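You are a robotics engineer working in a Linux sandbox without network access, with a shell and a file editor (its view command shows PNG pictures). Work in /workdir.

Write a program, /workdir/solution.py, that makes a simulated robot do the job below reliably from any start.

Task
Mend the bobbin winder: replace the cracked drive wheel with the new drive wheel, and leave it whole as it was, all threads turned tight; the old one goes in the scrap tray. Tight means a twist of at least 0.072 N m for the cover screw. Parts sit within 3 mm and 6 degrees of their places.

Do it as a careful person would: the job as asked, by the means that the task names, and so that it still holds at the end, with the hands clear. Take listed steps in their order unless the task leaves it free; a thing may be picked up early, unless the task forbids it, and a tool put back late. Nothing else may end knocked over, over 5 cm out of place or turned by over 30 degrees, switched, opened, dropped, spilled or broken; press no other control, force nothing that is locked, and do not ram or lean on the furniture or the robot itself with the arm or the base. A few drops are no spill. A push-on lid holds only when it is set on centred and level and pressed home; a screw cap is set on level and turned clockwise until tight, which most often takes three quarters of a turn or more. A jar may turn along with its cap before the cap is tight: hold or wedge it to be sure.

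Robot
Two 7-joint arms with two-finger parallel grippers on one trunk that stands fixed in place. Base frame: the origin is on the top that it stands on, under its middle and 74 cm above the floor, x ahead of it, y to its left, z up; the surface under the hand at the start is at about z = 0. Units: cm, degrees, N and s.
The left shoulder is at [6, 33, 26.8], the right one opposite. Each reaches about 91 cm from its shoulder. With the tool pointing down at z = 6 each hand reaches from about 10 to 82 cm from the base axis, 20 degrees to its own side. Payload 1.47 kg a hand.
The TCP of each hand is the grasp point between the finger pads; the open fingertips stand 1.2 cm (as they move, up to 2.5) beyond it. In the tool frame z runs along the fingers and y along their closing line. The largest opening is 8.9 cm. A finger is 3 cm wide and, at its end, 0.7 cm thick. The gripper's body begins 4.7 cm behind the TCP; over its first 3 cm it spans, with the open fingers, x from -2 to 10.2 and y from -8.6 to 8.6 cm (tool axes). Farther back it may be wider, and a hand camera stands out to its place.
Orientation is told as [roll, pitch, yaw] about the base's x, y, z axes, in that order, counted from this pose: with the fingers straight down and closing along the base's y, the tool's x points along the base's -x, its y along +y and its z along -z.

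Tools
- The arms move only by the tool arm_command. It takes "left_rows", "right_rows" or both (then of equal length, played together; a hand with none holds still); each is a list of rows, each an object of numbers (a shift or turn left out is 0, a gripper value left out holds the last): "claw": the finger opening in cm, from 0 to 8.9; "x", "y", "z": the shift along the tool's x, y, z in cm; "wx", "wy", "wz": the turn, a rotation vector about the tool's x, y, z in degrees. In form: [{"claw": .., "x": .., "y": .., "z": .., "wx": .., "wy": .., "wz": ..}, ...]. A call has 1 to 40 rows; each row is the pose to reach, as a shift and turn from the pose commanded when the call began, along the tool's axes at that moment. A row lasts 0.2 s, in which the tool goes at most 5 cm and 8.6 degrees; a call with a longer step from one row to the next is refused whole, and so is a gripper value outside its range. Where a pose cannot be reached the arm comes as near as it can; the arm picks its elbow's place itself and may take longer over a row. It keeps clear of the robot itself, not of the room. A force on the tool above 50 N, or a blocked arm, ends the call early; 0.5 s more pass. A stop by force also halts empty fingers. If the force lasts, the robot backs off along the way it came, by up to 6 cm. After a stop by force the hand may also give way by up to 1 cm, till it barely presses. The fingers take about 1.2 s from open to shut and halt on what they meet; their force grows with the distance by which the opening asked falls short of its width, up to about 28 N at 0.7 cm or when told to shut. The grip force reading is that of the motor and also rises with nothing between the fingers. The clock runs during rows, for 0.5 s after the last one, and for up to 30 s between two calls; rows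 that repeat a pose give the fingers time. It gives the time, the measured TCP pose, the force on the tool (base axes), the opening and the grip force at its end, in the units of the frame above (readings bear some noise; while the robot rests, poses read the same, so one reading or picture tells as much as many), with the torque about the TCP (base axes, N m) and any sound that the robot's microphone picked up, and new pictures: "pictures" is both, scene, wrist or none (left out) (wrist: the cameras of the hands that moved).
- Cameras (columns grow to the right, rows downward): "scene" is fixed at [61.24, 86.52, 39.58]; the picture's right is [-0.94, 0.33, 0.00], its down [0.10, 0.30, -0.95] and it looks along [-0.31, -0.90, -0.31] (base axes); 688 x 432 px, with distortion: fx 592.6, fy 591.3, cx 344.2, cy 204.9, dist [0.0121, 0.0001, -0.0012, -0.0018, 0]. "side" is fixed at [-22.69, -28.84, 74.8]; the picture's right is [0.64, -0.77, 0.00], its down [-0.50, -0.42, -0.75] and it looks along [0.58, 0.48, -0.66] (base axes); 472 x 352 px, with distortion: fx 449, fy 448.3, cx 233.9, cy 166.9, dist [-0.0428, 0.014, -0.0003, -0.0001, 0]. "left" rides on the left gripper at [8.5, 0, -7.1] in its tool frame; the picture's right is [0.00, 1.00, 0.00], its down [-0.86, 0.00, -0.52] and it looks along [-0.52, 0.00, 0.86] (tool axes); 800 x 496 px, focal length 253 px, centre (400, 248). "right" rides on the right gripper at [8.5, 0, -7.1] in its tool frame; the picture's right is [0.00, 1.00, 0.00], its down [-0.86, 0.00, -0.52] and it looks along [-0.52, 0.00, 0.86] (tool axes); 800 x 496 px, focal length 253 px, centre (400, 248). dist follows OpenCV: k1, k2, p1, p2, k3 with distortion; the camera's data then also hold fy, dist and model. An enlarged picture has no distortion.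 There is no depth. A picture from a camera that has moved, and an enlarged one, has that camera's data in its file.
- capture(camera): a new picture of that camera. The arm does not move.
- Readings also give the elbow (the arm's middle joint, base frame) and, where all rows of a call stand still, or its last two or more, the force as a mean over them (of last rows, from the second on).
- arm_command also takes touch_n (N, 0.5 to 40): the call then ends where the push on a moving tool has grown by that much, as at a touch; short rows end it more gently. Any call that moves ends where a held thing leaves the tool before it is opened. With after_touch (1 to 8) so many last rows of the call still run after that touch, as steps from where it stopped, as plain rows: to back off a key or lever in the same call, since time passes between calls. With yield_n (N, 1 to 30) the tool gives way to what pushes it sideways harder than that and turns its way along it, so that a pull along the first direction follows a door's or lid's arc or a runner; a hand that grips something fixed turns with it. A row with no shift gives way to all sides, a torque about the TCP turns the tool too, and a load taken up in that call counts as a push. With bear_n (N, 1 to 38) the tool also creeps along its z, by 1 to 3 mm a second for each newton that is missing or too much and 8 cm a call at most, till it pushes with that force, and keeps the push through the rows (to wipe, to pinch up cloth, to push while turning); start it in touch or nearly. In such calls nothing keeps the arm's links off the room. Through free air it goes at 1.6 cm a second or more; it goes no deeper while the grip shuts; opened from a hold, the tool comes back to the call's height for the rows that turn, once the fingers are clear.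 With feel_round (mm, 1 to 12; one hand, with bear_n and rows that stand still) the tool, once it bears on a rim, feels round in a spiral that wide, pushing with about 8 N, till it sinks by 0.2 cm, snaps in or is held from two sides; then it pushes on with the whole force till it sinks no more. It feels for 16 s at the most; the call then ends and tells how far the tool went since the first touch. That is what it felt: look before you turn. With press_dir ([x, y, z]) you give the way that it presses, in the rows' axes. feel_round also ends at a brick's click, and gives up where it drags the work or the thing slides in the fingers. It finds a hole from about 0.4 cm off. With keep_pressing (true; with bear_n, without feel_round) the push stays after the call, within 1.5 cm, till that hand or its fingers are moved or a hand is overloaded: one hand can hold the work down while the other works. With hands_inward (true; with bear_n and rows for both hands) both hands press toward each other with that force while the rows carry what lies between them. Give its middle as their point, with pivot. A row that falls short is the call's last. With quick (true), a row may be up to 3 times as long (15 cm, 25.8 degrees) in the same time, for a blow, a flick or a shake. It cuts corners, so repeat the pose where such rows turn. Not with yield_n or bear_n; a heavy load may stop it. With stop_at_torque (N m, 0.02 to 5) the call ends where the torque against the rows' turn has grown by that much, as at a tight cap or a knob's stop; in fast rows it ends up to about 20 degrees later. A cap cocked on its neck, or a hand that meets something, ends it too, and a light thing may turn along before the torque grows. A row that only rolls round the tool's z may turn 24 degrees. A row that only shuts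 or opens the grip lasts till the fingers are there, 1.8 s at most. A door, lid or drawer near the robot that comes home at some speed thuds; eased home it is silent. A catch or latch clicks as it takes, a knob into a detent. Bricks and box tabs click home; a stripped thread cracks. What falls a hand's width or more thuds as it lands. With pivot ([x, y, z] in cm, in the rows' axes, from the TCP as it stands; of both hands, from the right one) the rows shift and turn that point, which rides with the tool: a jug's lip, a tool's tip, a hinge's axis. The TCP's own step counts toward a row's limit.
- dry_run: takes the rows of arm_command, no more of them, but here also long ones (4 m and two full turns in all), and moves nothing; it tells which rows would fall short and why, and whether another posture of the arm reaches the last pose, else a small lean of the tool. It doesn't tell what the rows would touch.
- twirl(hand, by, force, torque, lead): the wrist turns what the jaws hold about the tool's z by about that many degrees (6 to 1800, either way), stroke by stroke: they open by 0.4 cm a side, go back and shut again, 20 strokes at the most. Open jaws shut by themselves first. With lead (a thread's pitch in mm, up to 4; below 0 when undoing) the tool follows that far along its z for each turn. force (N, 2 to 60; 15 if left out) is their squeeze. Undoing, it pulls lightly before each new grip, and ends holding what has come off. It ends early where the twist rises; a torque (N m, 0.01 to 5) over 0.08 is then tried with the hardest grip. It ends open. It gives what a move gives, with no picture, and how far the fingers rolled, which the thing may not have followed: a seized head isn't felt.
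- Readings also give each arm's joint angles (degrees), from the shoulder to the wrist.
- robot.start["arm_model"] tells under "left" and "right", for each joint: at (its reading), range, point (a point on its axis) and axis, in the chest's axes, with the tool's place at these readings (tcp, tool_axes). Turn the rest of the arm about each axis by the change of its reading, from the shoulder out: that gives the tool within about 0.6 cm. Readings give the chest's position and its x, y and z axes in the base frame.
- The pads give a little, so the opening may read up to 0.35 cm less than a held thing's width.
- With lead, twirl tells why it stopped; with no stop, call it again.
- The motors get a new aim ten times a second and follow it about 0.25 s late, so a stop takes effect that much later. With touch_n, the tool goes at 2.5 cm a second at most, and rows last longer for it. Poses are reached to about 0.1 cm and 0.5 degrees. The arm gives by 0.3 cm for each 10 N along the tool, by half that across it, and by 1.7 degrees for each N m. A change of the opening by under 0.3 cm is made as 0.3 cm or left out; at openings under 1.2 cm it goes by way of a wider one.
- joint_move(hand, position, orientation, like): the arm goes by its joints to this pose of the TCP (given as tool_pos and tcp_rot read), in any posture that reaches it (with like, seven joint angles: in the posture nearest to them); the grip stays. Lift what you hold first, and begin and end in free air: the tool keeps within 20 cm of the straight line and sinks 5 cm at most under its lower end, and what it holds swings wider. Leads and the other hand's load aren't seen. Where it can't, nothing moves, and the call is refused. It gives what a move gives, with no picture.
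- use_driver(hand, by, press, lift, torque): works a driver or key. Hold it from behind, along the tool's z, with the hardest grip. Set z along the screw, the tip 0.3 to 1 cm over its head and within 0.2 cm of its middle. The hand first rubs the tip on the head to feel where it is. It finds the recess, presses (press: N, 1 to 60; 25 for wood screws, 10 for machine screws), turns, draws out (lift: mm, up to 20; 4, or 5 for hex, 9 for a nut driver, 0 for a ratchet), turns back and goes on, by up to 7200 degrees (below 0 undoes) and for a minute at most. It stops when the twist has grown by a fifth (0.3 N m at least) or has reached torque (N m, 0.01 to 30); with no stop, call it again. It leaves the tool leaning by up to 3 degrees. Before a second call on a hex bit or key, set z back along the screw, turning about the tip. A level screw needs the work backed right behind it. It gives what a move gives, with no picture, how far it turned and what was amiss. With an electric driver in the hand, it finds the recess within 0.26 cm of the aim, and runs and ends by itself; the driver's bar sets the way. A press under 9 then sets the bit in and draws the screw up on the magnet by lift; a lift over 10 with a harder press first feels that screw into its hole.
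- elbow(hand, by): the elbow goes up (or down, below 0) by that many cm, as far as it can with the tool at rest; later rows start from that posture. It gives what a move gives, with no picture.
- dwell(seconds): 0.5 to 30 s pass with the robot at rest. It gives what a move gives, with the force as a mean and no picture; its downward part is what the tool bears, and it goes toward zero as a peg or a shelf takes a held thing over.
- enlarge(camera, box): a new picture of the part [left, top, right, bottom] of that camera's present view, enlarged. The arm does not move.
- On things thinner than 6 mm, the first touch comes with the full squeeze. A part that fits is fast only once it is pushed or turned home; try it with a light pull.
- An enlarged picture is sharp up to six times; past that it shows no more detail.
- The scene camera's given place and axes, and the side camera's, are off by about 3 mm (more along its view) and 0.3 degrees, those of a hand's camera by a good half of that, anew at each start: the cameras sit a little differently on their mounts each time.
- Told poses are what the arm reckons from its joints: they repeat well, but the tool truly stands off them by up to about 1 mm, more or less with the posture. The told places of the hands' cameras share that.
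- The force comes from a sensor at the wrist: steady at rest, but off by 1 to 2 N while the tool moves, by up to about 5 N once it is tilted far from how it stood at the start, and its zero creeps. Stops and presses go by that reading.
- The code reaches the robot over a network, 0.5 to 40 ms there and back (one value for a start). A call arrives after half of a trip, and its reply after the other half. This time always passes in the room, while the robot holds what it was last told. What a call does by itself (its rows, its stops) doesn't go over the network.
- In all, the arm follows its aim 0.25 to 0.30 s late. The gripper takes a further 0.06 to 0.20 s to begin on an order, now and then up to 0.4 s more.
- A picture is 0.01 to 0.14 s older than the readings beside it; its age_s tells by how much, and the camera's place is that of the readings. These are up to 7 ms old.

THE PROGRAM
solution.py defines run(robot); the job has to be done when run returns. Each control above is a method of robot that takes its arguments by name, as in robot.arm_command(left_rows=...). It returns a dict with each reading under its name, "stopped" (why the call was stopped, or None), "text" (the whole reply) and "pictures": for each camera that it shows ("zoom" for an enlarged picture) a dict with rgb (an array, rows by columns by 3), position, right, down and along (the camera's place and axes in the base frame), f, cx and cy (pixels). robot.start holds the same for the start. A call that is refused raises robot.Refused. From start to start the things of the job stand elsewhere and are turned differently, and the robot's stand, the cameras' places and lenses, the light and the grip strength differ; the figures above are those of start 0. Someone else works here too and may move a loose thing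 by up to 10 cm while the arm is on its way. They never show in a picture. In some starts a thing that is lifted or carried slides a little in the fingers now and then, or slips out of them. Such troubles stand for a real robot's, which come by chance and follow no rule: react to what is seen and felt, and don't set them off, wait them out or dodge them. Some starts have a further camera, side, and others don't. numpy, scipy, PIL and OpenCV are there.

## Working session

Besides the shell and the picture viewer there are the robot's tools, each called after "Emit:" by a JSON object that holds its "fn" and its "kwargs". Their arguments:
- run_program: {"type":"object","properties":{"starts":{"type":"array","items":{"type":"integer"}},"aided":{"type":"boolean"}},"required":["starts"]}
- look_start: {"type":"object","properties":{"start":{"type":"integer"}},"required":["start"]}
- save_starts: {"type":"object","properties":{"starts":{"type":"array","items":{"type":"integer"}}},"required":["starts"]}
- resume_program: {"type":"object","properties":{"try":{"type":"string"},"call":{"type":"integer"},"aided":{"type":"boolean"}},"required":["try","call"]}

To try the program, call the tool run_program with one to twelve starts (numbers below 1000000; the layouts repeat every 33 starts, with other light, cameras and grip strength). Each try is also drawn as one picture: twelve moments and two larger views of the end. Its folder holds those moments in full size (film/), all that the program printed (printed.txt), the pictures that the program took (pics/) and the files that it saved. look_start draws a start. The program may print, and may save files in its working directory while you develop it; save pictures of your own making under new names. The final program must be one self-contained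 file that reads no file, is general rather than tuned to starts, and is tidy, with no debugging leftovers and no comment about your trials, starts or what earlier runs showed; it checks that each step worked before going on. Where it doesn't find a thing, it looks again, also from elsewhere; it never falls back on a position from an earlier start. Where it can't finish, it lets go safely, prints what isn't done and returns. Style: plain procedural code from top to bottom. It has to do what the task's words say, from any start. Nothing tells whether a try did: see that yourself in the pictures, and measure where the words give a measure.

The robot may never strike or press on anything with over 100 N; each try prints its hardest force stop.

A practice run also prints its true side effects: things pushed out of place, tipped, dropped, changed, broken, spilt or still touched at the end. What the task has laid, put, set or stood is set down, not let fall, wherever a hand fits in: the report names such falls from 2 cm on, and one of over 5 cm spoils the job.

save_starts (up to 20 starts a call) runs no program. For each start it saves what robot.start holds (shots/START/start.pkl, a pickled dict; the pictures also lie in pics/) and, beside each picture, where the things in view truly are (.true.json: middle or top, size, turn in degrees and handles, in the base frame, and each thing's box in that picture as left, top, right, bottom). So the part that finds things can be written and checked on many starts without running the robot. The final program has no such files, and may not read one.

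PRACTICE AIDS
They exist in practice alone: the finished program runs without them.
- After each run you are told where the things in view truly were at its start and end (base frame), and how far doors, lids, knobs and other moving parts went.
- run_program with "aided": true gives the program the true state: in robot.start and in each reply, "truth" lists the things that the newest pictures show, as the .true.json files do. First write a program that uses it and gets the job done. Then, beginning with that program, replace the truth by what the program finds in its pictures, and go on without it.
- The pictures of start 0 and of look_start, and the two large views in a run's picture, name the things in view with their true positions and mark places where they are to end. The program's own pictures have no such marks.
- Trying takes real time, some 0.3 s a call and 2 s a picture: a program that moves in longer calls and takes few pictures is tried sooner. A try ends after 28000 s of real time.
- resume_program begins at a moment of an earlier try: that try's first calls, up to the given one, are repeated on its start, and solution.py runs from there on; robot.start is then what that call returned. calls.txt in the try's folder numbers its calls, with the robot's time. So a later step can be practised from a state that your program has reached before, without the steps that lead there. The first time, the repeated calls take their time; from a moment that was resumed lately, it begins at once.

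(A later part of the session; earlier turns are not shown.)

```bash
cd /workdir && cat src/p1.py; cat dev.py
```

```text
"""Mend the bobbin winder: take it apart, swap the drive wheel, and put it together again.

The right hand does the work and looks with its own camera before every grasp and every fit.
The left hand holds the winder down while the collar is pulled. Units: cm, degrees, N, N m.
A pose is a pair of a position and a rotation matrix in the base frame.
"""
import itertools

import cv2
import numpy as np
from scipy.spatial.transform import Rotation

UP = np.array([0.0, 0.0, 1.0])
ZERO = np.zeros(3)
LEVEL = np.eye(3)
DOWN = np.diag([-1.0, 1.0, -1.0])
BASE = {'left': np.array([6.0, 33.0, 0.0]), 'right': np.array([6.0, -33.0, 0.0])}
LENS_PLACE = np.array([8.5, 0.0, -7.1])
LENS_AXES = np.array([[0.0, -0.856, -0.517], [1.0, 0.0, 0.0], [0.0, -0.517, 0.856]])

SPINDLE_TIP = 11.04
SCREWS = {'first screw': 4.4, 'second screw': -4.4}
THREAD, PITCH = 6 * 360, 0.07
SEAT = {'old wheel': 5.82, 'new wheel': 5.82, 'cover': 5.5, 'collar': 8.54, 'bobbin': 9.39, 'driver': 0.5}
HEAD_TIGHT, HEAD_FREE = 8.8, 9.25    # heights of a screw's top
RECESS, SCREW_LENGTH = 0.32, 1.6
PRESS = 0.33                        # how far the screwdriver's tip is aimed under the floor of a recess
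POST_TOP, COVER_TOP = 8.12, 8.4
STAND_TOP = 3.98
HOLDERS = [('stand', (-6, 0, 4.9)), ('stand', (-3.5, 0, 4.9)), ('collar', (0, 0, 1.6))]     # for a screw's top
SCREW_LEANS = (-13, -18)            # these keep the hand clear of the screwdriver in its stand
TRAY_FLOOR = 0.4
TIGHT = 0.15                        # the twist to reach: twice what counts as tight
SURE_MATCH, GOOD_MATCH, FAIR_MATCH = 0.8, 0.65, 0.45    # shares of a thing's edges that a picture shows
CLEAR_SIGN, FAINT_SIGN = 0.35, 0.2  # how well a picture shows a thing's colours
WORKPLACE = (28, -10), 50           # the middle and the radius of the part of the table that is searched
FIXED = (0, 0, 0, 0, 0, 0)
TRIES = 6
SLIPPED = 'left the tool'           # how the robot tells that the fingers have lost a thing
LOOKOUTS = [(0, 32), (50, 32), (-35, 32), (25, 48), (75, 36, -40), (10, 24)]
NUDGES = np.array(sorted(itertools.product((0, 0.5, -0.5), (0, 0.5, -0.5), [0]), key=np.linalg.norm))

now = {}                # the newest readings, and the robot itself
aim = {}                # the pose last commanded to each hand
where = {}              # for each thing, what it rests on or is held by, and its pose on that
lost = set()            # the things that have fallen, and lie no one knows how
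views = []              # the first wide pictures of the table
unwound = dict.fromkeys(SCREWS, 0)      # how far each screw is turned out
twisted = {}            # for each thing, how far the hand's yaw on it was from the thing's own heading
mount = np.zeros(6)     # how the right camera sits off its told place: shift, then turn


class Mishap(Exception):
    """A step did not work out."""


class Cramped(Mishap):
    """A hand cannot get where it is needed."""


# ---------------------------------------------------------------- geometry

def unit(v):
    return v / np.linalg.norm(v, axis=-1, keepdims=True)


def turn(vector):
    return Rotation.from_rotvec(vector, degrees=True).as_matrix()


def rotvec(matrix):
    return Rotation.from_matrix(matrix).as_rotvec(degrees=True)


def spin(angle):
    return turn([0, 0, angle])


def wrap(angle):
    return (angle + 180) % 360 - 180


def heading(v):
    return np.degrees(np.arctan2(v[1], v[0]))


def span(a, b):
    """Distance between two points, seen from above."""
    return float(np.hypot(a[0] - b[0], a[1] - b[1]))


def at_height(p, z):
    return np.array([p[0], p[1], z], float)


def attitude(yaw, lean=0.0):
    """Tool axes with the fingers down, leaned about their closing line."""
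    return spin(yaw) @ turn([0, lean, 0]) @ DOWN


def yaw_of(axes):
    return heading(axes[:, 1]) - 90


def tilt_of(axes):
    return np.degrees(np.arccos(np.clip(axes[2, 2], -1, 1)))


def fingertip(width):
    """How far the fingertips stand beyond the TCP at this opening."""
    return np.sqrt(5.5 ** 2 - (width / 2 - 0.9) ** 2) - 3.0


def compose(a, b):
    return a[0] + a[1] @ b[0], a[1] @ b[1]


def inverse(a):
    return -a[0] @ a[1], a[1].T


def raised(pose, by):
    return pose[0] + by * UP, pose[1]


def drawn_back(pose, by):
    """A tool's pose, drawn back along the fingers; raised instead where they lie rather level."""
    return (pose[0] - by * pose[1][:, 2], pose[1]) if tilt_of(pose[1]) > 135 else raised(pose, by)


def tool_pose(hand='right'):
    axes = Rotation.from_euler('xyz', now[hand + '_tcp_rot'], degrees=True).as_matrix() @ DOWN
    return np.array(now[hand + '_tool_pos'], float), axes


def pose_of(name, changes=()):
    """A thing's pose in the base frame, with trial changes to it and to what it rests on."""
    if name in ('table', 'hand'):
        return tool_pose() if name == 'hand' else (ZERO, LEVEL)
    support, at, axes = where[name]
    if name in changes:
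        at, axes = at + changes[name][:3], turn(changes[name][3:]) @ axes
    return compose(pose_of(support, changes), (at, axes))


def attach(name, support, pose=None):
    """Note that a thing now rests on this support, at this pose in the base frame."""
    where[name] = (support, *compose(inverse(pose_of(support)), pose or pose_of(name)))


def lose(name):
    attach(name, 'table')
    lost.add(name)


def is_lying(name):
    return tilt_of(pose_of(name)[1]) > 25


def family(name):
    """A thing and all that rests on it."""
    return [name] + [member for other in where if where[other][0] == name for member in family(other)]


def in_hand():
    return next((name for name in where if where[name][0] == 'hand'), None)


def slant():
    """How far the held thing is from upright in the fingers; below 0 where its top is toward the camera."""
    axes = DOWN @ where[in_hand()][2]
    return tilt_of(axes) * (1 if axes[0, 2] > 0.1 or abs(axes[1, 2]) > 0.25 else -1)


# ---------------------------------------------------------------- shapes of the things

def lathe(at, axes, profile, rings=(), sides=()):
    """A round solid; rings (r, z, points) and sides (r, z0, z1, points) are its visible edges."""
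    return dict(at=at, axes=axes, profile=np.array(profile, float), rings=rings, sides=sides)


def block(at, axes, low, high, edges=False, wall=np.inf):
    """A box; with a wall's thickness it is hollow and open below."""
    return dict(at=at, axes=axes, low=np.array(low, float), high=np.array(high, float), edges=edges, wall=wall)


def hole(at, axes, r):
    """The rim of a hole in a level face."""
    return lathe(at, axes, [(r, -0.1), (r, 0)], [(r, 0.001, 20)])


def bobbin(at, axes):
    profile = [(1.283, 0), (1.283, 0.14), (1.177, 0.141), (1.177, 1.069), (1.283, 1.07), (1.283, 1.16)]
    rings = [(1.283, 0.14, 40), (1.283, 1.07, 40), (1.283, 1.161, 50), (0.314, 1.161, 20)]
    return [lathe(at, axes, profile, rings)]


def collar(at, axes):
    profile = [(1.511, 0.02), (1.511, 0.826), (1.465, 0.889)]
    rings = [(1.511, 0.02, 50), (1.511, 0.826, 50), (1.465, 0.89, 30), (0.305, 0.89, 24)]
    return [lathe(at, axes, profile, rings, [(1.511, 0.2, 0.7, 3)])]


def wheel(at, axes):
    profile = [(2, 0), (2.2, 0.2), (2.2, 0.7), (2, 0.9), (0.9, 0.911), (0.9, 2), (0.8, 2.1)]
    rings = [(2.2, 0.2, 50), (2.2, 0.7, 30), (1.712, 0.912, 60), (0.8, 2.101, 20), (0.433, 2.101, 24),
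             (1.712, -0.001, 60), (0.433, -0.001, 24)]
    return [lathe(at, axes, profile, rings, [(0.9, 1.1, 1.9, 4)])]


def cover(at, axes):
    holes = [hole(at + axes @ [x, 0, 2.9], axes, r) for x, r in ((0, 0.48), (-4.4, 0.31), (4.4, 0.31))]
    return [block(at, axes, [-5.41, -2.9, 0], [5.41, 2.9, 2.9], True, 0.3),
            block(at, axes @ DOWN, [-5.11, -2.6, -2.6], [5.11, 2.6, 0], True, 0), *holes]


def screw(at, axes):
    """A screw, with its origin in the middle of the head's top."""
    profile = [(0.17, -SCREW_LENGTH), (0.25, -1.49), (0.25, -0.431), (0.432, -0.43), (0.432, -0.1), (0.37, 0)]
    rings = [(0.432, -0.43, 24), (0.432, -0.1, 14), (0.37, 0.001, 24), (0.285, 0.001, 24), (0.25, -1.49, 24)]
    return [lathe(at, axes, profile, rings, [(0.432, -0.35, -0.15, 2), (0.25, -1.4, -0.5, 10)])]


def driver(at, axes):
    """The screwdriver, with its origin at the tip."""
    profile = [(0.06, 0), (0.24, 0.35), (0.24, 1.1), (0.3, 1.413), (0.3, 6.969), (0.59, 6.97),
               (1.257, 7.471), (1.257, 14.1), (1.1, 14.45)]
    rings = [(0.3, 1.413, 30), (1.257, 7.471, 50), (1.103, 14.451, 50)]
    return [lathe(at, axes, profile, rings, [(0.3, 1.6, 6, 20), (1.292, 7.9, 13.7, 14)])]


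def stand(at, axes):
    """The screwdriver's stand, with its origin on the table under the screwdriver's hole."""
    holes = [hole(at + axes @ [x, 0, STAND_TOP], axes, r) for x, r in ((0, 0.376), (-3.5, 0.312), (-6, 0.312))]
    return [block(at, axes, [-7.49, -2.48, 0], [2.5, 2.48, STAND_TOP], True), *holes]


def winder(at, axes):
    """The bare winder's works, with the origin on the table under the spindle."""
    spindle = lathe(at, axes, [(0.415, 5.5), (0.415, 8.51), (0.283, 8.56), (0.283, 10.94), (0.183, SPINDLE_TIP)],
                    [(0.283, 10.94, 24), (0.183, SPINDLE_TIP + 0.001, 16), (0.415, 8.51, 16)], [(0.283, 8.8, 10.7, 10)])
    posts = [lathe(at + x * axes[:, 0], axes, [(0.55, 5.5), (0.55, 8.02), (0.45, POST_TOP)],
                   [(0.245, POST_TOP + 0.001, 20), (0.55, 8.02, 20)], [(0.55, 6, 7.8, 4)]) for x in SCREWS.values()]
    pinion = lathe(at + 2.755 * axes[:, 0], axes, [(0.495, 5.5), (0.495, 6.8), (0.355, 6.96)], [(0.355, 6.961, 14)])
    return [spindle, *posts, pinion]


def body(at, axes):
    """The winder's body: a box whose rounded top edges show as outlines against the table."""
    rims = [lathe(at + axes @ start, axes @ turn(swing), [(0.5, 0), (0.5, length)], sides=[(0.5, 1, length - 1, n)])
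            for start, swing, length, n in (([-6.5, 5.5, 5], [0, 90, 0], 19, 24), ([-6.5, -5.5, 5], [0, 90, 0], 19, 24),
                                            ([-6.5, 5.5, 5], [90, 0, 0], 11, 12), ([12.5, 5.5, 5], [90, 0, 0], 11, 12))]
    return [*rims, block(at, axes, [-7, -6, 0], [13, 6, 5]), block(at, axes, [-6.5, -5.5, 0], [12.5, 5.5, 5.49])]


def fingers(at, axes):
    half, tip = now['right_width'] / 2, fingertip(now['right_width']) + 0.05
    return [block(at, axes, [-1.55, half - 0.05, -5], [1.55, half + 1.3, tip]),
            block(at, axes, [-1.55, -half - 1.3, -5], [1.55, 0.05 - half, tip])]


SHAPE = {'bobbin': bobbin, 'collar': collar, 'old wheel': wheel, 'new wheel': wheel, 'cover': cover,
         'first screw': screw, 'second screw': screw, 'driver': driver, 'stand': stand,
         'winder': winder, 'body': body}


def bounds(name, axes):
    """The low and high corners of the box round a thing that is turned this way about its origin."""
    solid = SHAPE[name](ZERO, LEVEL)[0]
    if 'profile' in solid:
        points = [(r * np.cos(a), r * np.sin(a), z) for r, z in solid['profile'] for a in np.arange(24) * np.pi / 12]
    else:
        points = list(itertools.product(*zip(solid['low'], solid['high'])))
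    return (points @ axes.T).min(0), (points @ axes.T).max(0)


def size_of(name, axes=LEVEL):
    return np.ptp(bounds(name, axes), axis=0)


def middle_of(name, axes):
    """The way from the origin of a thing that is turned this way to its middle, or to that of its handle."""
    return np.mean(bounds(name, axes), axis=0) + 3.5 * (name == 'driver') * axes[:, 2]


def resting(name, at, axes):
    """The pose of a thing that is turned this way and lies with its middle over a place."""
    return at - at_height(middle_of(name, axes), bounds(name, axes)[0][2]), axes


# How each thing looks from above: patches of (colour, height, middle, half size, from, to), where
# from and to bound the distance from the rectangle of that half size.
ROUND = (0, 0)
SIGNS = {
    'winder': [('cream', 5.5, (3, 0), (10, 6), -1.6, -0.3), ('table', 5.5, (3, 0), (10, 6), 0.4, 2),
               ('red', 5.6, (10.2, 3), ROUND, -1, 1.4)],
    'tray': [('red', 1.6, ROUND, (5.5, 4.5), -2.5, 0), ('not red', 1.6, ROUND, (5.5, 4.5), 0.4, 1.5),
             ('table', 1.6, ROUND, (5.5, 4.5), 0.4, 2.5)],
    'stand': [('yellow', 15, ROUND, ROUND, -1, 1.1), ('yellow', 8.3, ROUND, ROUND, -1, 1.1),
              ('wood', STAND_TOP, (-2.5, 0), (5, 2.5), -3, 0),
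              ('table', STAND_TOP, (-2.5, 0), (5, 2.5), 0.4, 2)],
    'driver': [('yellow', 1.3, ROUND, (3.5, 1.2), -2, 0), ('not yellow', 1.3, ROUND, (3.5, 1.2), 0.3, 1.2)],
    'leaflet': [('table', 0, (0, -1.5), (21, 1.4), -2, 0), ('not table', 0, (0, 1.5), (21, 1.4), -2, 0),
                ('not table', 0, (0, 9.6), (21, 9.6), -10, 0), ('table', 0, (0, 9.6), (21, 9.6), 0, 3)],
    'new wheel': [('not table', 0.9, ROUND, ROUND, -1, 1.3), ('not table', 0.9, ROUND, ROUND, 1.3, 1.9),
                  ('not dark', 1.3, ROUND, ROUND, -1, 1.3),
                  *[('table', 0.6, 3.4 * spin(angle)[:2, 0], ROUND, -1, 0.7) for angle in range(0, 360, 45)]],
}
HEADINGS = {'winder': range(0, 360, 4), 'tray': range(0, 180, 6), 'stand': range(0, 360, 8),
            'driver': range(0, 180, 3), 'leaflet': range(-180, 0, 3), 'new wheel': [0]}

# What a thing may fall on, as colour and height, and the turns in which it may then lie.
FLOORS = {'table': ('table', 0.0), 'tray': ('red', TRAY_FLOOR), 'winder': ('cream', 5.5), 'cover': ('grey', 2.9),
          'stand': ('wood', STAND_TOP)}
RESTS = {name: [(0, -tilt, 0) for tilt in tilts] + [(90, 0, 0), (-90, 0, 0)] * (name == 'cover')
         for names, tilts in ((['bobbin', 'collar'], (0, 90)), (['old wheel', 'new wheel'], (0, 90, 135, 180)),
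                              (['cover'], (0, 90, 180, 270)), (['driver'], [90]), (SCREWS, [78])) for name in names}

# The room that each thing takes: boxes of (middle, half size, height).
BULK = {
    'winder': [((3, 0), (10, 6), 5.5), (ROUND, (0.3, 0.3), SPINDLE_TIP), (ROUND, (5, 0.6), 8.2)],
    'body': [((10.2, 3), (0.4, 0.4), 11), ((10.2, 3), (1.6, 1.6), 5.8), ((10.2, -3), (1, 1), 9.5)],
    'cover': [(ROUND, (5.4, 2.9), 2.9)],
    'first screw': [(ROUND, (0.45, 0.45), 0)],
    'second screw': [(ROUND, (0.45, 0.45), 0)],
    'collar': [(ROUND, (1.4, 1.4), 0.9)],
    'bobbin': [(ROUND, (1.2, 1.2), 1.2)],
    'old wheel': [(ROUND, (2, 2), 2.1)],
    'new wheel': [(ROUND, (2, 2), 2.1)],
    'driver': [(ROUND, (1.3, 1.3), 14.6)],
    'stand': [((-2.5, 0), (5, 2.5), STAND_TOP), ((-2.5, 0), (7.5, 1.5), 0.7)],
    'tray': [(ROUND, (5.5, 4.5), TRAY_FLOOR), *[((x, 0), (0.2, 4.5), 2.2) for x in (-5.3, 5.3)],
             *[((0, y), (5.5, 0.2), 2.2) for y in (-4.3, 4.3)]],
    'leaflet': [((0, 9.65), (22, 9.65), 26.5)],
    'wall': [((0, 50), (200, 50), 200)],
}

# How each thing is held: its width, the fingertips' height over its foot, and the opening beforehand.
GRIP = {'bobbin': (2.56, 0.22, 4.6), 'collar': (3.0, 0.16, 4.8), 'cover': (5.8, 1.0, 8.0),
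        'old wheel': (1.8, 1.1, 3.4), 'new wheel': (1.8, 1.1, 3.4), 'driver': (2.6, 9.8, 5.0),
        'first screw': (0.88, -0.8, 2.0), 'second screw': (0.88, -0.8, 2.0)}




# ================================================================ development layer
import pickle as _pk, time as _time, traceback as _tb
np.set_printoptions(precision=2, suppress=True, linewidth=220)
_log = open('log.txt', 'w'); _n = [0]; _calls = [0]
def L(*a):
    print('%6.1f #%d' % (now.get('time_s', 0), _calls[0]), *a, file=_log); _log.flush()
def _truth(names=None):
    return [(t['name'][-9:], t.get('centre'), t['yaw'], t.get('tilt')) for t in now.get('truth') or [] if 'centre' in t and (not names or any(n in t['name'] for n in names))]
_call = call
def call(control, **a):
    _call(control, **a); _calls[0] += 1
    if control == 'arm_command':
        h = 'left' if 'left_rows' in a else 'right'
        extra = [l for l in now['text'].split('\n') if not l.startswith(('left', 'right', 'chest', 'time', 'stopped', 'taken'))]
        L('   ', h[0], len(a[h + '_rows']), {k: v for k, v in a.items() if 'rows' not in k and k != 'press_dir'} or '', now[h + '_tool_pos'], now[h + '_tcp_rot'], 'F', now[h + '_ft_force'], 'T', now[h + '_wrist_torque'][2], 'w', now[h + '_width'], 'el', round(now[h + '_elbow'][2]), 'J7', round(now[h + '_joint angles'][6]),
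          ('held', pose_of(in_hand())[0]) if in_hand() else '', (now['stopped'] or '').replace('the force on the tool changed by as much as was asked; the commanded', 'TOUCH#').split('#')[0][:150], extra or '')
    elif control == 'elbow': L('    elbow', now[a['hand'] + '_elbow'])
_follow = follow_aim
def follow_aim(hand, poses, stopped, pressed):
    at, axes = tool_pose(hand); _follow(hand, poses, stopped, pressed)
    if not stopped and (np.linalg.norm(at - poses[-1][0]) > .15 and np.linalg.norm(force(hand)) < 2.5): L('        OFF', at - poses[-1][0], rotvec(poses[-1][1].T @ axes))
_reach = reachable
class _Robot:
    def __init__(s, r): s.r = r; s.last = ''
    def __getattr__(s, k): return getattr(s.r, k)
    def dry_run(s, **a):
        try: out = s.r.dry_run(**a); s.last = out['text']; return out
        except s.r.Refused as e: s.last = 'REFUSED ' + str(e); raise
def reachable(*legs):
    ok = _reach(*legs); _calls[0] += 1
    if not ok:
        t = ' '.join(now['robot'].last.split()); t = t[t.find('('):][:90] if '(' in t else t[:150]
        L('      unreachable', [(h[0], len(p)) for h, p in legs], legs[0][1][-1][0], round(yaw_of(legs[0][1][-1][1])), t)
    return ok
def _store(p, tag):
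    if 'id' not in p:
        _n[0] += 1; p['id'] = '%03d_%s' % (_n[0], tag.replace(' ', '_'))
        q = {k: v for k, v in p.items() if k not in ('tone', 'colours', 'rgb', 'detail')}
        q.update(png=cv2.imencode('.png', p['rgb'])[1], where=dict(where), mount=mount.copy(), state={k: v for k, v in now.items() if k.startswith(('right', 'left'))}, truth=now.get('truth'))
        _pk.dump(q, open(p['id'] + '.pkl', 'wb'))
    return p['id']
_fit = fit
def fit(pictures, slacks, *a, **k):
    ids = [_store(p, list(slacks)[0]) for p in pictures]
    c, s = _fit(pictures, slacks, *a, **k)
    L('  fit', ids[-1], *(a or ''), {n: round(float(v), 2) for n, v in s.items()}, *[(n, v[:6 if np.abs(v[3:]).max() > .01 else 3]) for n, v in c.items() if np.abs(v).max() > .02])
    _pk.dump((slacks, c), open(ids[-1] + '.fit%d' % (slacks[list(slacks)[0]][2] > .5), 'wb'))
    return c, s
_search = search
def search(pictures, name, *a, **k):
    ids = [_store(p, 'wide') for p in pictures]; s, pose = _search(pictures, name, *a, **k)
    L('  search', name, ids[-1], round(s, 2), pose[0], round(heading(pose[1][:, 0]))); return s, pose
_measure = measure
def measure(name, **k):
    ok = _measure(name, **k)
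    L('  measured', name, ok, pose_of(name)[0], round(heading(pose_of(name)[1][:, 0]), 1), [round(float(where[s][1][2]), 2) for s in SCREWS], _truth(['cover', 'collar', 'bobbin', 'wheel'] if name == 'winder' else [name.split()[-1]])); return ok
_bs = best_shift
def best_shift(picture, name, *a, **k):
    _store(picture, name); return _bs(picture, name, *a, **k)
_fh = feel_head
def feel_head():
    h = _fh(); L('  HEAD', round(h, 2)); return h
_attempt = attempt
_marks = []
def attempt(*step):
    L('STEP', step[0], step[1].__name__, step[2:]); _marks.append(round(now['time_s']))
    if STOP_AT and len(_marks) > STOP_AT: raise Mishap('(dev stop)')
    _pk.dump(dict(where=dict(where), mount=mount.copy(), aim=dict(aim), step=len(_marks) - 1, twisted=dict(twisted), unwound=dict(unwound)), open('step%02d.state' % (len(_marks) - 1), 'wb'))
    return _attempt(*step)
_recover = recover
def recover():
    L('MISHAP', _tb.format_exc().splitlines()[-1])
    now['robot'].capture(camera='scene'); _calls[0] += 1
    now['truth'] = now['robot'].capture(camera='right').get('truth'); _calls[0] += 1
    L('   truth', _truth()); print('  t', now['time_s'], 'step', len(_marks) - 1); _recover()
_run = run
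def run(robot):
    t0 = _time.process_time()
    try: _run(_Robot(robot))
    except Exception: L(_tb.format_exc()); print(_tb.format_exc()[-200:])
    L('END', _marks); print('t', now['time_s'], 'cpu', round(_time.process_time() - t0))
STOP_AT = 0
def resume(folder, step):
    global STEPS
    import glob
    st = _pk.load(open('/workdir/runs/%s/step%02d.state' % (folder, step), 'rb'))
    where.update({k.replace('pins', 'body'): v for k, v in st['where'].items()}); mount[:] = st['mount']; aim.update(st['aim']); twisted.update(st.get('twisted', {})); unwound.update(st.get('unwound', {}))
    for f in sorted(glob.glob('/workdir/runs/%s/00[1-5]_wide.pkl' % folder)):
        p = _pk.load(open(f, 'rb')); p['rgb'] = cv2.imdecode(p['png'], 1); views.append(p)
    _marks.extend([0] * step); STEPS = STEPS[step:]
# ---- injected drops
DROPS = {}      # thing -> list of lift numbers at which the fingers are opened on the way
SEED = 0
_lifts = {}; _armed = []
_grip = grip
def grip(name, pose):
    _grip(name, pose); _armed.clear()
    if abs(slant()) < 28 and now['mishaps'] == 0:
        _lifts[name] = _lifts.get(name, 0) + 1
        if _lifts[name] in DROPS.get(name, ()): _armed.append(name)
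_play = play
def play(hand, poses, claw=None, **o):
    if _armed and hand == 'right' and o.get('quick') and len(poses) > 3 and in_hand() == _armed[0]:
        name = _armed.pop(); rng = np.random.default_rng(int(abs(now['robot'].start['right_tool_pos'][0]) * 100) + len(name) + SEED + _lifts[name])
        k = min(len(poses), int(rng.integers(2, 8))); part = poses[:k + 2]
        rows = as_rows(hand, part)
        for r in rows[k - 1:]: r['claw'] = min(8.8, now['right_width'] + 1.5)
        call('arm_command', right_rows=rows, quick=True); aim[hand] = tool_pose()
        L('DROP', name, k); _play(hand, [aim[hand]], 0)
    return _play(hand, poses, claw, **o)
_rec = recognise
def recognise(name, at):
    global L
    keep = L; L = lambda *a: None; t0 = _time.process_time()
    try: ok = _rec(name, at)
    finally: L = keep
    p, ax = pose_of(name); lo, hi = bounds(name, LEVEL)
    _pk.dump((name, at), open('%03d.rec' % _n[0], 'wb'))
    L('  RECOG', _n[0], name, at, ok, *((p + ax @ (lo + hi) / 2, round(tilt_of(ax))) if ok else ''), [t[1::2] for t in _truth([name.split()[-1] if name in SCREWS else name.replace('new ', 'new drive ').replace('old ', 'cracked drive ')]) if t[0][-4:] == name[-4:]], 'cpu %.1f' % (_time.process_time() - t0)); return ok
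_strays = strays
def strays(picture, name):
    t0 = _time.process_time(); r = _strays(picture, name); L('  STRAYS', _store(picture, 'wide'), name, len(r), *r[:4], 'cpu %.1f' % (_time.process_time() - t0)); return r
for _f in ('take', 'park', 'drag', 'insert', 'seat', 'hunt'):
    def _w(*a, _g=globals()[_f], _f=_f):
        L(' >', _f, *a, round(slant()) if in_hand() else ''); return _g(*a)
    globals()[_f] = _w
_cs = check_screw
def check_screw(name):
    global L, fit
    keep = L; L = lambda *a: None; f0 = fit; sh = []; b = where[name][1]
    def spy(*a, **k):
        r = f0(*a, **k); sh.append(round(float(r[1]['all']), 2)); return r
    fit = spy
    try: return _cs(name)
    finally:
        L = keep; fit = f0; at, ax = pose_of(name); t = _truth(['cover screw'])
        L('  SCREW', _n[0], sh[0], max(sh), round(slant()), where[name][1] - b, at - .8 * ax[:, 2], min(t, key=lambda x: span(x[1], at))[1::2] if t else '')
```

```bash
cd /workdir && cat src/p3.py; ls runs/098_start220; cat runs/098_start220/printed.txt; wc -l runs/098_start220/calls.txt
```

```text
# ---------------------------------------------------------------- room for the hands

def hand_points(opening):
    """Points all over the fingers, and points all over the rest of a hand, in the tool frame."""
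    def fill(*boxes):
        lines = [[np.linspace(a, b, int((b - a) / 1.5) + 2) for a, b in box] for box in boxes]
        return np.vstack([np.stack(np.meshgrid(*axes), -1).reshape(-1, 3) for axes in lines])
    y = opening / 2
    tips = fill([(-1.5, 1.5), (-y - 0.9, y + 0.9), (-1, fingertip(opening))],
                [(-2, 2), (-y - 3.5, y + 3.5), (-4.7, -2)])
    palm = fill([(-2, 2.5), (-min(7, y + 4.8), min(7, y + 4.8)), (-7.7, -4.7)])
    lens = fill([(7, 10.4), (-2.4, 2.4), (-7.7, -6.2)], [(2, 11.4), (-2.4, 2.4), (-10.2, -7.8)])
    wrist = [spin(angle) @ [5.6, 0, z] for angle in range(0, 360, 20) for z in (-8.4, -11, -14, -17, -21, -25)]
    return tips, np.vstack([palm, lens, wrist])


def room(points, but=()):
    """How far each point is from the things on the table, the named ones left out."""
    least = np.full(points.shape[:-1], 99.0)
    for name in where:
        if name in BULK and name not in (*but, *lost, *family('hand')):
            at, axes = pose_of(name)
            local = (points - at) @ axes
            for middle, half, height in BULK[name]:
                over = np.maximum(local[..., 2] - height, -local[..., 2] - 1)
                if name == 'leaflet':
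                    over = np.maximum(over, 0.5 * local[..., 2] - 0.866 * local[..., 1])
                least = np.minimum(least, np.maximum(box_distance(local, middle, half), over))
    return least


def carried(points, poses):
    return np.array([at + points @ axes.T for at, axes in poses])


def is_level(pose):
    return tilt_of(pose[1]) < 130


def wrist_is_clear(poses):
    """Whether a hand that lies level points across the arm, so that its wrist is on top, and has room for that."""
    return all(abs(roll_at('right', at, yaw_of(axes))) > 42 and room(at - 27 * axes[:, 2] + 6 * UP) > 8.5
               for at, axes in filter(is_level, poses))


def keeps_apart(points, way):
    """Whether these points of the right hand keep well off the raised left hand along a way."""
    gaps = np.linalg.norm(carried(points, [aim['right'], *way]) - aim['left'][0] - 7 * UP, axis=-1).min(1)
    return aim['left'][0][2] < 30 or gaps.min() > min(14, gaps[0] - 1)


def has_room(pose, opening, working_on):
    """Whether a hand fits at this pose; its fingers may come close to what they work on."""
    wrist = pose[0] - 31 * pose[1][:, 2]
    if (wrist[2] < 38 and span(wrist, BASE['right']) < 16) or not wrist_is_clear([pose]):
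        return False
    tips, body = (carried(points, [pose]) for points in hand_points(opening))
    near = [name for name in family(working_on) if name != 'body']
    return room(tips + 0.3 * UP, near).min() > 0.3 and min(room(body).min(), body[..., 2].min()) > 0.8


def free_spots(radius, count):
    """Empty places on the table for a thing of this radius, the handiest first."""
    spindle = pose_of('winder')[0]
    places = grid(spindle, 44, 1.0)
    green = plan(views, 'table', places)
    for name in where:
        if where[name][0] == 'table' and name in GRIP:
            green[np.linalg.norm(places - pose_of(name)[0], axis=-1) < 4] = 1
    margin = np.minimum(cv2.distanceTransform(np.uint8(green > 0.4), cv2.DIST_L2, 5), room(places)) - radius
    out = np.linalg.norm(places - BASE['right'], axis=-1)
    cost = (np.linalg.norm(places - spindle, axis=-1) + 3 * np.maximum(7 - margin, 0)
            + 3 * np.maximum(np.abs(out - 40) - 13, 0) + 3 * np.maximum(24 - np.linalg.norm(places, axis=-1), 0)
            + 3 * np.maximum(30 - np.linalg.norm(places - BASE['left'], axis=-1), 0)
            + 3 * np.maximum(20 - np.linalg.norm(places - at_height(aim['left'][0], 0), axis=-1), 0))
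    spots = []
    for k in np.argsort(cost, axis=None):
        spot = places.reshape(-1, 3)[k]
        if margin.flat[k] > 2.5 and all(span(spot, other) > 6 for other in spots):
            spots.append(spot)
            if len(spots) == count:
                break
    return spots


# ---------------------------------------------------------------- moving the hands

def call(control, **arguments):
    try:
        now.update(getattr(now['robot'], control)(**arguments))
    except now['robot'].Refused as reason:
        raise Mishap(f'the robot refuses: {reason}') from None
    heard = now['text'].partition('heard:')[2]
    if 'snap' in heard or 'pop' in heard:
        now['snapped'] = heard.rfind('snap') > heard.rfind('pop')


def force(hand='right'):
    return np.array(now[hand + '_ft_force'], float)


def steps(start, poses, shift=4.8, swing=8.4):
    """The poses, with more between them so that no step is too long."""
    out = []
    for at, axes in poses:
        line, w = at - start[0], rotvec(start[1].T @ axes)
        n = int(np.ceil(max(1, np.linalg.norm(line) / shift, np.linalg.norm(w) / swing)))
        out += [(start[0] + line * k / n, start[1] @ turn(w * k / n)) for k in range(1, n + 1)]
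        start = at, axes
    return out


def as_rows(hand, poses, claw=None):
    rows, w = [], ZERO
    for pose in poses:
        shift, axes = compose(inverse(aim[hand]), pose)
        short = rotvec(axes)
        w = min(short, short - 360 * unit(short + 1e-12), key=lambda v: np.linalg.norm(v - w))
        rows.append(dict(zip(('x', 'y', 'z', 'wx', 'wy', 'wz'), np.round(np.r_[shift, w], 4).tolist())))
        if claw is not None:
            rows[-1]['claw'] = float(claw)
    return rows


def reachable(*legs):
    """Whether the arms can follow these legs one after another; each is a hand and its poses."""
    stages = [dict(aim)]
    for hand, poses in legs:
        stages += [{**stages[-1], hand: pose} for pose in poses]
    rows = {hand + '_rows': as_rows(hand, [stage[hand] for stage in stages[1:]]) for hand, _ in legs}
    try:
        return 'every row is in reach' in now['robot'].dry_run(**rows)['text']
    except now['robot'].Refused:
        return False


def play(hand, poses, claw=None, **options):
    """Move a hand through the poses. Returns why it was stopped, if it was."""
    for k in range(0, len(poses), 40):
        part = poses[k:k + 40]
        call('arm_command', **{hand + '_rows': as_rows(hand, part, claw)}, **options)
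        stopped = now['stopped']
        if not stopped and 'bear_n' not in options and np.linalg.norm(tool_pose(hand)[0] - part[-1][0]) > 1.6:
            stopped = 'the arm fell short'
        follow_aim(hand, part, stopped, 'bear_n' in options)
        name = in_hand()
        if name and hand == 'right' and (now['right_width'] < 0.6 * now['held width'] or SLIPPED in str(stopped)):
            lose(name)
            raise Mishap(f'the {name} slipped out of the fingers')
        if stopped:
            return stopped
    return None


def follow_aim(hand, poses, stopped, pressed):
    """Keep track of the commanded pose, from which the next rows will count."""
    at, axes = tool_pose(hand)
    if stopped:
        line = steps(aim[hand], poses, 0.05, 0.5)
        poses = [min(line, key=lambda p: np.linalg.norm(p[0] - at) + 4 * np.linalg.norm(p[1] - axes))]
    off, twist = at - poses[-1][0], rotvec(poses[-1][1].T @ axes)
    if pressed:
        share = 1.0
    elif np.linalg.norm(force(hand)) > 2.5 and not stopped:
        share = 0.0
    elif np.linalg.norm(off) > 0.25 or np.linalg.norm(twist) > 1.2:
        share = 1.0
    else:
        share = 0.0 if stopped else 0.25
    aim[hand] = poses[-1][0] + share * off, poses[-1][1] @ turn(share * twist)


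def move(pose, hand='right', shift=4.8, **options):
    """Move a hand along a straight line. Where the right arm falls short, it goes on with a lower elbow."""
    for _ in range(4):
        stopped = play(hand, steps(aim[hand], [pose], shift), **options)
        if stopped or hand == 'left' or aim[hand][0][2] < pose[0][2] + 0.3 or now['right_elbow'][2] < 38:
            break
        call('elbow', hand=hand, by=-4)
    return stopped


def set_claw(opening, hand='right'):
    play(hand, [aim[hand]], opening)


def press(hand, push):
    """Lower a hand onto what is close under it, until it pushes with this force or something snaps home."""
    wanted = force(hand)[2] + push
    move(raised(aim[hand], -2.1), hand, 0.25, touch_n=4)
    for _ in range(10):
        missing = wanted - force(hand)[2]
        if missing < 1.5 or now.get('snapped') or move(raised(aim[hand], -min(0.4, 0.025 * missing)), hand, 0.08):
            break
    return wanted - force(hand)[2] < 5


def roll_at(hand, at, yaw):
    """The wrist's roll: 0 when the camera faces away from the arm's base."""
    return wrap(yaw - heading(at - BASE[hand]) - 180)


def present_roll(hand):
    joint = now[hand + '_joint angles'][6] * (1 if hand == 'left' else -1)
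    return joint + wrap(roll_at(hand, aim[hand][0], yaw_of(aim[hand][1])) - joint)


def arcs(hand, goal):
    """Ways to the goal round the arm's base, seen from above: the direct one, then one that keeps closer in.

    They keep wide of the trunk and the base. A level hand turns only while upright, or its wrist would flip over.
    """
    def polar(at, axes):
        return np.r_[heading(at - BASE[hand]), span(at, BASE[hand]), roll_at(hand, at, yaw_of(axes)),
                     rotvec(spin(-yaw_of(axes)) @ axes @ DOWN)]
    first, last = polar(*aim[hand]), polar(*goal)
    first[2] = present_roll(hand)
    is_far = abs(last[2] - first[2]) > 30 or span(aim[hand][0], goal[0]) > 12
    for most in (99, 28) if is_far else (99,):
        between = [np.r_[min(knot[0], 68), np.clip(knot[1], 24, most), knot[2], ZERO if level else knot[3:]]
                   for knot, level in ((first, is_level(aim[hand])), (last, is_level(goal)))
                   if is_far and (level or knot[0] > 72 or not 22 < knot[1] < most)]
        arc = [first]
        for a, b in zip([first] + between, between + [last]):
            d = b - a
            n = max(1, np.hypot(np.radians(d[0]) * max(a[1], b[1]), d[1]) / 5.5,
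                    np.hypot(d[0] + d[2], np.linalg.norm(d[3:])) / 20)
            arc += list(np.linspace(a, b, int(np.ceil(n)) + 1)[1:])
        yield [(BASE[hand] + spin(v[0])[:, 0] * v[1], spin(v[0] + v[2] + 180) @ turn(v[3:]) @ DOWN) for v in arc]


def route(hand, goal, then=()):
    """A way to the goal that is just high enough to clear everything.

    Gives None where the arm could not follow that way, and then these further poses.
    """
    def lifted(lowest):
        return [raised(pose, z) for pose, z in zip(arc, np.linspace(*np.maximum(ends, lowest), len(arc)))]

    def is_clear(way):
        swept = carried(points, steps(way[0], way, 2.5, 20))
        margin = min(2.0 if len(way) > 2 else 0.8, from_wall - 0.3)
        return swept[..., 2].min() > 0.8 and room(swept).min() > margin and wrist_is_clear(way[1:])
    points = np.vstack(hand_points(now[hand + '_width']))
    if hand == 'right' and in_hand():
        at, axes = tool_pose()
        points = np.vstack([points, (outlines([in_hand()], at)[0][::3] - at) @ axes, where[in_hand()][1]])
    ends, from_wall = (aim[hand][0][2], goal[0][2]), room(carried(points, [raised(aim[hand], 60)])).min()
    heights = np.arange(min(ends), max(*ends, 44) + 1)
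    for arc in arcs(hand, goal):
        if is_clear(lifted(heights[-1])):
            lowest = next(z for z in heights if is_clear(lifted(z)))
            way = lifted(lowest)
            way = [way[0]] * 2 * bool(lowest > ends[0]) + way[1:] + [way[-1], goal] * bool(lowest > ends[1])
            if hand == 'left' or keeps_apart(points, way):
                return way if reachable((hand, way + list(then))) else None
    return None


def travel(goals, hand='right', claw=None):
    """Take a hand through free air to the first of these poses that it can reach."""
    for goal in goals:
        way = route(hand, goal)
        if way:
            quick = not (is_level(aim[hand]) or is_level(goal))
            stopped = play(hand, steps(aim[hand], way, *((6, 21) if quick else (2, 8))), claw, quick=quick)
            if stopped:
                raise Mishap(f'the {hand} hand was stopped on its way: {stopped}')
            if quick and now[hand + '_elbow'][2] < 46 and goal[0][2] > 7:
                call('elbow', hand=hand, by=30)
            return goal
    raise Mishap(f'the {hand} hand cannot get there')


def straighten():
    """Bring the right hand upright about where it is, if it lies level."""
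    at, axes = aim['right']
    if is_level(aim['right']):
        travel((at_height(at, z), attitude(yaw_of(axes) + swing)) for swing in (0, 45, -45, 90, -90) for z in (20, 28))


def make_reachable(pose):
    """Lower the right elbow until the hand can go straight on to this pose."""
    for _ in range(6):
        if reachable(('right', [pose])):
            return
        if now['right_elbow'][2] > 38:
            call('elbow', hand='right', by=-4)
    raise Mishap('the right arm cannot reach down there')


def stances(at, leans=(0,), yaws=range(0, 360, 20), most=165):
    """Pairs of yaw and lean for the right hand at a place, the easiest first."""
    def effort(stance):
        roll = roll_at('right', at, stance[0])
        if in_hand() and abs(slant()) > 30:     # a hand that has to lie level points best across the arm
            return abs(abs(roll) - 95) + 0.1 * abs(roll - present_roll('right'))
        return abs(roll) + 0.6 * abs(roll - present_roll('right')) + 25 * abs(stance[1])
    return sorted(((yaw, lean) for yaw in yaws for lean in leans if abs(roll_at('right', at, yaw)) < most), key=effort)


def pick(options, complaint):
    """The first of the options; after each mishap in this step, the next one, as far as they go."""
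    first = list(itertools.islice(options, now['mishaps'] + 1))
    if not first:
        raise Cramped(complaint)
    return first[-1]


def choose(options, goal, opening, working_on, rise):
    """An option whose goal has room for the right hand and can be reached from above. For a lying thing, the first."""
    poses = ((option, goal(*option)) for option in options)
    good = (option for option, pose in poses
            if has_room(pose, opening, working_on) and route('right', drawn_back(pose, rise), [pose]))
    return pick(itertools.islice(good, 1 if is_lying(working_on) else None), f'the hand cannot get at the {working_on}')


calls.txt
film
film.png
pics
printed.txt
solution.py
Trying again: the cover does not go down to its seat.
Trying again: the second screw has not stayed where it was put.
Trying again: cannot get a good look at the winder.
Trying again: cannot get a good look at the winder.
Trying again: cannot get a good look at the winder.
Trying again: cannot get a good look at the winder.
Stopped: cannot get a good look at the winder. Not done: put the second screw in; put the first screw in; run the first screw in; run the second screw in; tighten the first screw; tighten the second screw; put the screwdriver back; put the collar on; press the collar home; put the bobbin on.
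745 runs/098_start220/calls.txt
```

```bash
cd /workdir && grep -n "feel_round\|bear_n" runs/098_start220/calls.txt | cut -c1-260; sed -n '1,5p' runs/098_start220/calls.txt | cut -c1-250; ls runs/098_start220/pics | grep png | tail -60 | tr '\n' ' '
```

```text
1 1.0 s arm_command
2 1.8 s arm_command
3 1.8 s dry_run
4 4.0 s arm_command
5 4.0 s capture
582_zoom.png 583_right.png 584_zoom.png 588_right.png 595_zoom.png 596_right.png 597_zoom.png 601_right.png 608_zoom.png 609_right.png 610_zoom.png 614_right.png 622_zoom.png 623_right.png 624_zoom.png 628_right.png 635_zoom.png 636_right.png 637_zoom.png 641_right.png 652_zoom.png 653_right.png 654_zoom.png 658_right.png 666_zoom.png 667_right.png 668_zoom.png 673_right.png 681_zoom.png 682_right.png 683_zoom.png 687_right.png 695_zoom.png 696_right.png 697_zoom.png 701_right.png 709_zoom.png 710_right.png 711_zoom.png 715_right.png 727_zoom.png 728_right.png 729_zoom.png 734_right.png 743_zoom.png 744_right.png 745_zoom.png 749_right.png 758_zoom.png 759_right.png 760_zoom.png 764_right.png 773_zoom.png 774_right.png 775_zoom.png 779_right.png 788_zoom.png 789_right.png 790_zoom.png 794_right.png 
```

```bash
cd /workdir && awk '{d=$2-p; if (d>6) print $0, "dur", d; p=$2}' runs/098_start220/calls.txt | head -30; ls runs/098_start220/pics | grep png | tr '\n' ' ' | cut -c1-1800; cat runs/098_start220/pics/$(ls runs/098_start220/pics | grep json | head -1) | head -c 600
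```

```text
24 57.9 s dry_run dur 27.3
268 402.3 s arm_command dur 6.6
280 419.6 s arm_command dur 6.8
333 474.6 s arm_command dur 7.1
334 491.8 s arm_command dur 17.2
336 509.5 s arm_command dur 17.1
338 527.5 s arm_command dur 17
399 608.4 s arm_command dur 17.2
000_left.png 000_right.png 000_scene.png 000_side.png 005_left.png 010_right.png 018_zoom.png 019_zoom.png 023_zoom.png 027_zoom.png 032_zoom.png 050_zoom.png 073_zoom.png 100_zoom.png 104_zoom.png 155_zoom.png 168_zoom.png 171_zoom.png 176_zoom.png 179_zoom.png 183_zoom.png 231_zoom.png 244_zoom.png 248_zoom.png 251_zoom.png 255_zoom.png 258_zoom.png 262_zoom.png 278_zoom.png 283_zoom.png 294_right.png 301_zoom.png 307_zoom.png 323_zoom.png 327_zoom.png 339_zoom.png 342_zoom.png 350_zoom.png 354_zoom.png 366_zoom.png 370_zoom.png 390_zoom.png 395_zoom.png 406_zoom.png 409_zoom.png 415_zoom.png 418_zoom.png 423_zoom.png 436_zoom.png 439_zoom.png 444_zoom.png 447_zoom.png 456_zoom.png 457_right.png 458_zoom.png 462_right.png 467_zoom.png 468_right.png 469_zoom.png 473_right.png 478_zoom.png 479_right.png 480_zoom.png 484_right.png 490_zoom.png 491_right.png 492_zoom.png 496_right.png 501_zoom.png 502_right.png 503_zoom.png 507_right.png 516_zoom.png 517_right.png 518_zoom.png 522_right.png 529_zoom.png 530_right.png 531_zoom.png 535_right.png 541_zoom.png 542_right.png 543_zoom.png 547_right.png 553_zoom.png 554_right.png 555_zoom.png 559_right.png 565_zoom.png 566_right.png 567_zoom.png 572_right.png 582_zoom.png 583_right.png 584_zoom.png 588_right.png 595_zoom.png 596_right.png 597_zoom.png 601_right.png 608_zoom.png 609_right.png 610_zoom.png 614_right.png 622_zoom.png 623_right.png 624_zoom.png 628_right.png 635_zoom.png 636_right.png 637_zoom.png 641_right.png 652_zoom.png 653_right.png 654_zoom.png 658_right.png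 666_zoom.png 667_right.png 668_zoom.png 673_right.png 681_zoom.png 682_right.png 683_zoom.png 687_right.png 695_zoom.png 696_right.png 697_zoom.png 701_right.png 709_zoom.png 710_right.png 711_zoom.png 715_right.png 727_zoom.png 728_right.png 729_zoom.png 
{"position": [37.68, -0.62, 33.61], "right": [-0.0028, 1.0, 0.001], "down": [0.8567, 0.0019, 0.5158], "along": [0.5158, 0.0023, -0.8568], "f": 253.2, "cx": 400.0, "cy": 248.0, "age_s": 0.022}
```

```bash
cd /workdir && sed -n 322,345p runs/098_start220/calls.txt; echo; sed -n 365,410p runs/098_start220/calls.txt; cat t2.py | head -50; ls runs | tail -30 | tr '\n' ' '
```

```text
322 460.1 s arm_command
323 460.3 s dry_run
324 460.6 s dry_run
325 463.1 s arm_command
326 464.1 s elbow
327 464.2 s enlarge
328 464.4 s dry_run
329 466.1 s arm_command
330 466.1 s enlarge
331 467.5 s arm_command
332 467.5 s dry_run
333 474.6 s arm_command
334 491.8 s arm_command
335 492.4 s arm_command
336 509.5 s arm_command
337 510.5 s arm_command
338 527.5 s arm_command
339 530.0 s arm_command
340 530.9 s elbow
341 531.2 s dry_run
342 531.6 s dry_run
343 534.5 s arm_command
344 534.5 s dry_run
345 537.0 s arm_command

365 553.3 s dry_run
366 554.3 s arm_command
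367 554.3 s enlarge
368 555.4 s arm_command
369 555.4 s dry_run
370 560.0 s arm_command
371 563.8 s arm_command
372 563.8 s enlarge
373 567.1 s arm_command
374 568.1 s arm_command
375 568.1 s enlarge
376 568.6 s dry_run
377 568.8 s dry_run
378 571.7 s arm_command
379 573.5 s elbow
380 573.6 s enlarge
381 573.9 s dry_run
382 575.8 s arm_command
383 575.8 s dry_run
384 576.5 s arm_command
385 577.7 s arm_command
386 579.1 s arm_command
387 580.6 s arm_command
388 582.4 s arm_command
389 582.5 s dry_run
390 582.6 s dry_run
391 585.4 s arm_command
392 585.4 s enlarge
393 585.8 s dry_run
394 586.6 s arm_command
395 586.6 s enlarge
396 587.8 s arm_command
397 590.1 s arm_command
398 591.2 s arm_command
399 608.4 s arm_command
400 608.4 s enlarge
401 611.4 s arm_command
402 612.4 s arm_command
403 612.4 s enlarge
404 614.2 s arm_command
405 616.8 s arm_command
406 617.7 s elbow
407 617.8 s dry_run
408 617.8 s dry_run
409 617.8 s dry_run
410 619.1 s arm_command
import re,glob,sys,numpy as np
np.set_printoptions(precision=2,suppress=True)
num=lambda s:[float(x) for x in re.findall(r'-?\d+\.?\d*',s.replace('np.float64',''))]
rows=[]
for f in sorted(sum((glob.glob('runs/%s*/log.txt'%a) for a in sys.argv[1:]),[])):
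    st=None
    for l in open(f):
        if '> insert' in l:
            m=re.search(r'screw (\w+) \((.*)\) (-?\d+)',l); st=dict(sup=m[1],place=num(m[2]),sl=int(m[3]),n=0,feel=0,f=f[5:-8],t=l.split()[0])
        elif st and '  measured ' in l:
            v=num(l.split('True')[-1])[:4] if 'True' in l else None
            if v: a=np.radians(v[3]); st['hole']=np.array(v[:2])+st['place'][0]*np.array([np.cos(a),np.sin(a)])
        elif st and 'SCREW' in l:
            st['n']+=1
            if st['n']==2:
                v=num(l.split('SCREW')[1]); 
                if 'touch' in st and 'hole' in st: rows.append((st['f'],st['t'],st['sup'],st['sl'],st['feel'],round(float(np.linalg.norm(st['pre']-st['hole'])),2),round(float(np.linalg.norm(st['touch']-st['hole'])),2),round(float(np.linalg.norm(st['touch']-st['pre'])),2),'after',round(float(np.linalg.norm(np.array(v[7:9])-st['hole'])),2),v[1],v[2],int(v[3]),v[4]))
                st=None
        elif st and 'feel_round' in l: st['feel']+=1
        elif st and st['n']==1 and "'held'" in l:
            h=np.array(num(l.split("'held'")[1])[:2])
            if 'touch_n' in l: st.setdefault('touch',h)
            elif 'touch' not in st: st['pre']=h
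print(len(rows), 'with feel', sum(r[4]>0 for r in rows))
for r in rows:
    if r[4] or r[9]>0.17: print(*r)
ok=[r for r in rows if not r[4]]
for k in (5,6,7,9): print(np.percentile([r[k] for r in ok],[50,75,90,97,100]))
print(np.percentile([r[13] for r in ok],[0,3,50,97,100]))
095_start203 095_start204 095_start205 095_start206 096_start198 097_start198 097_start207 097_start208 097_start209 097_start210 097_start212 097_start214 097_start215 097_start216 097_start229 097_start234 097_start239 098_start219 098_start220 098_start221 098_start222 098_start223 098_start224 098_start225 098_start226 098_start227 098_start244 098_start246 098_start284 099_start220 
```

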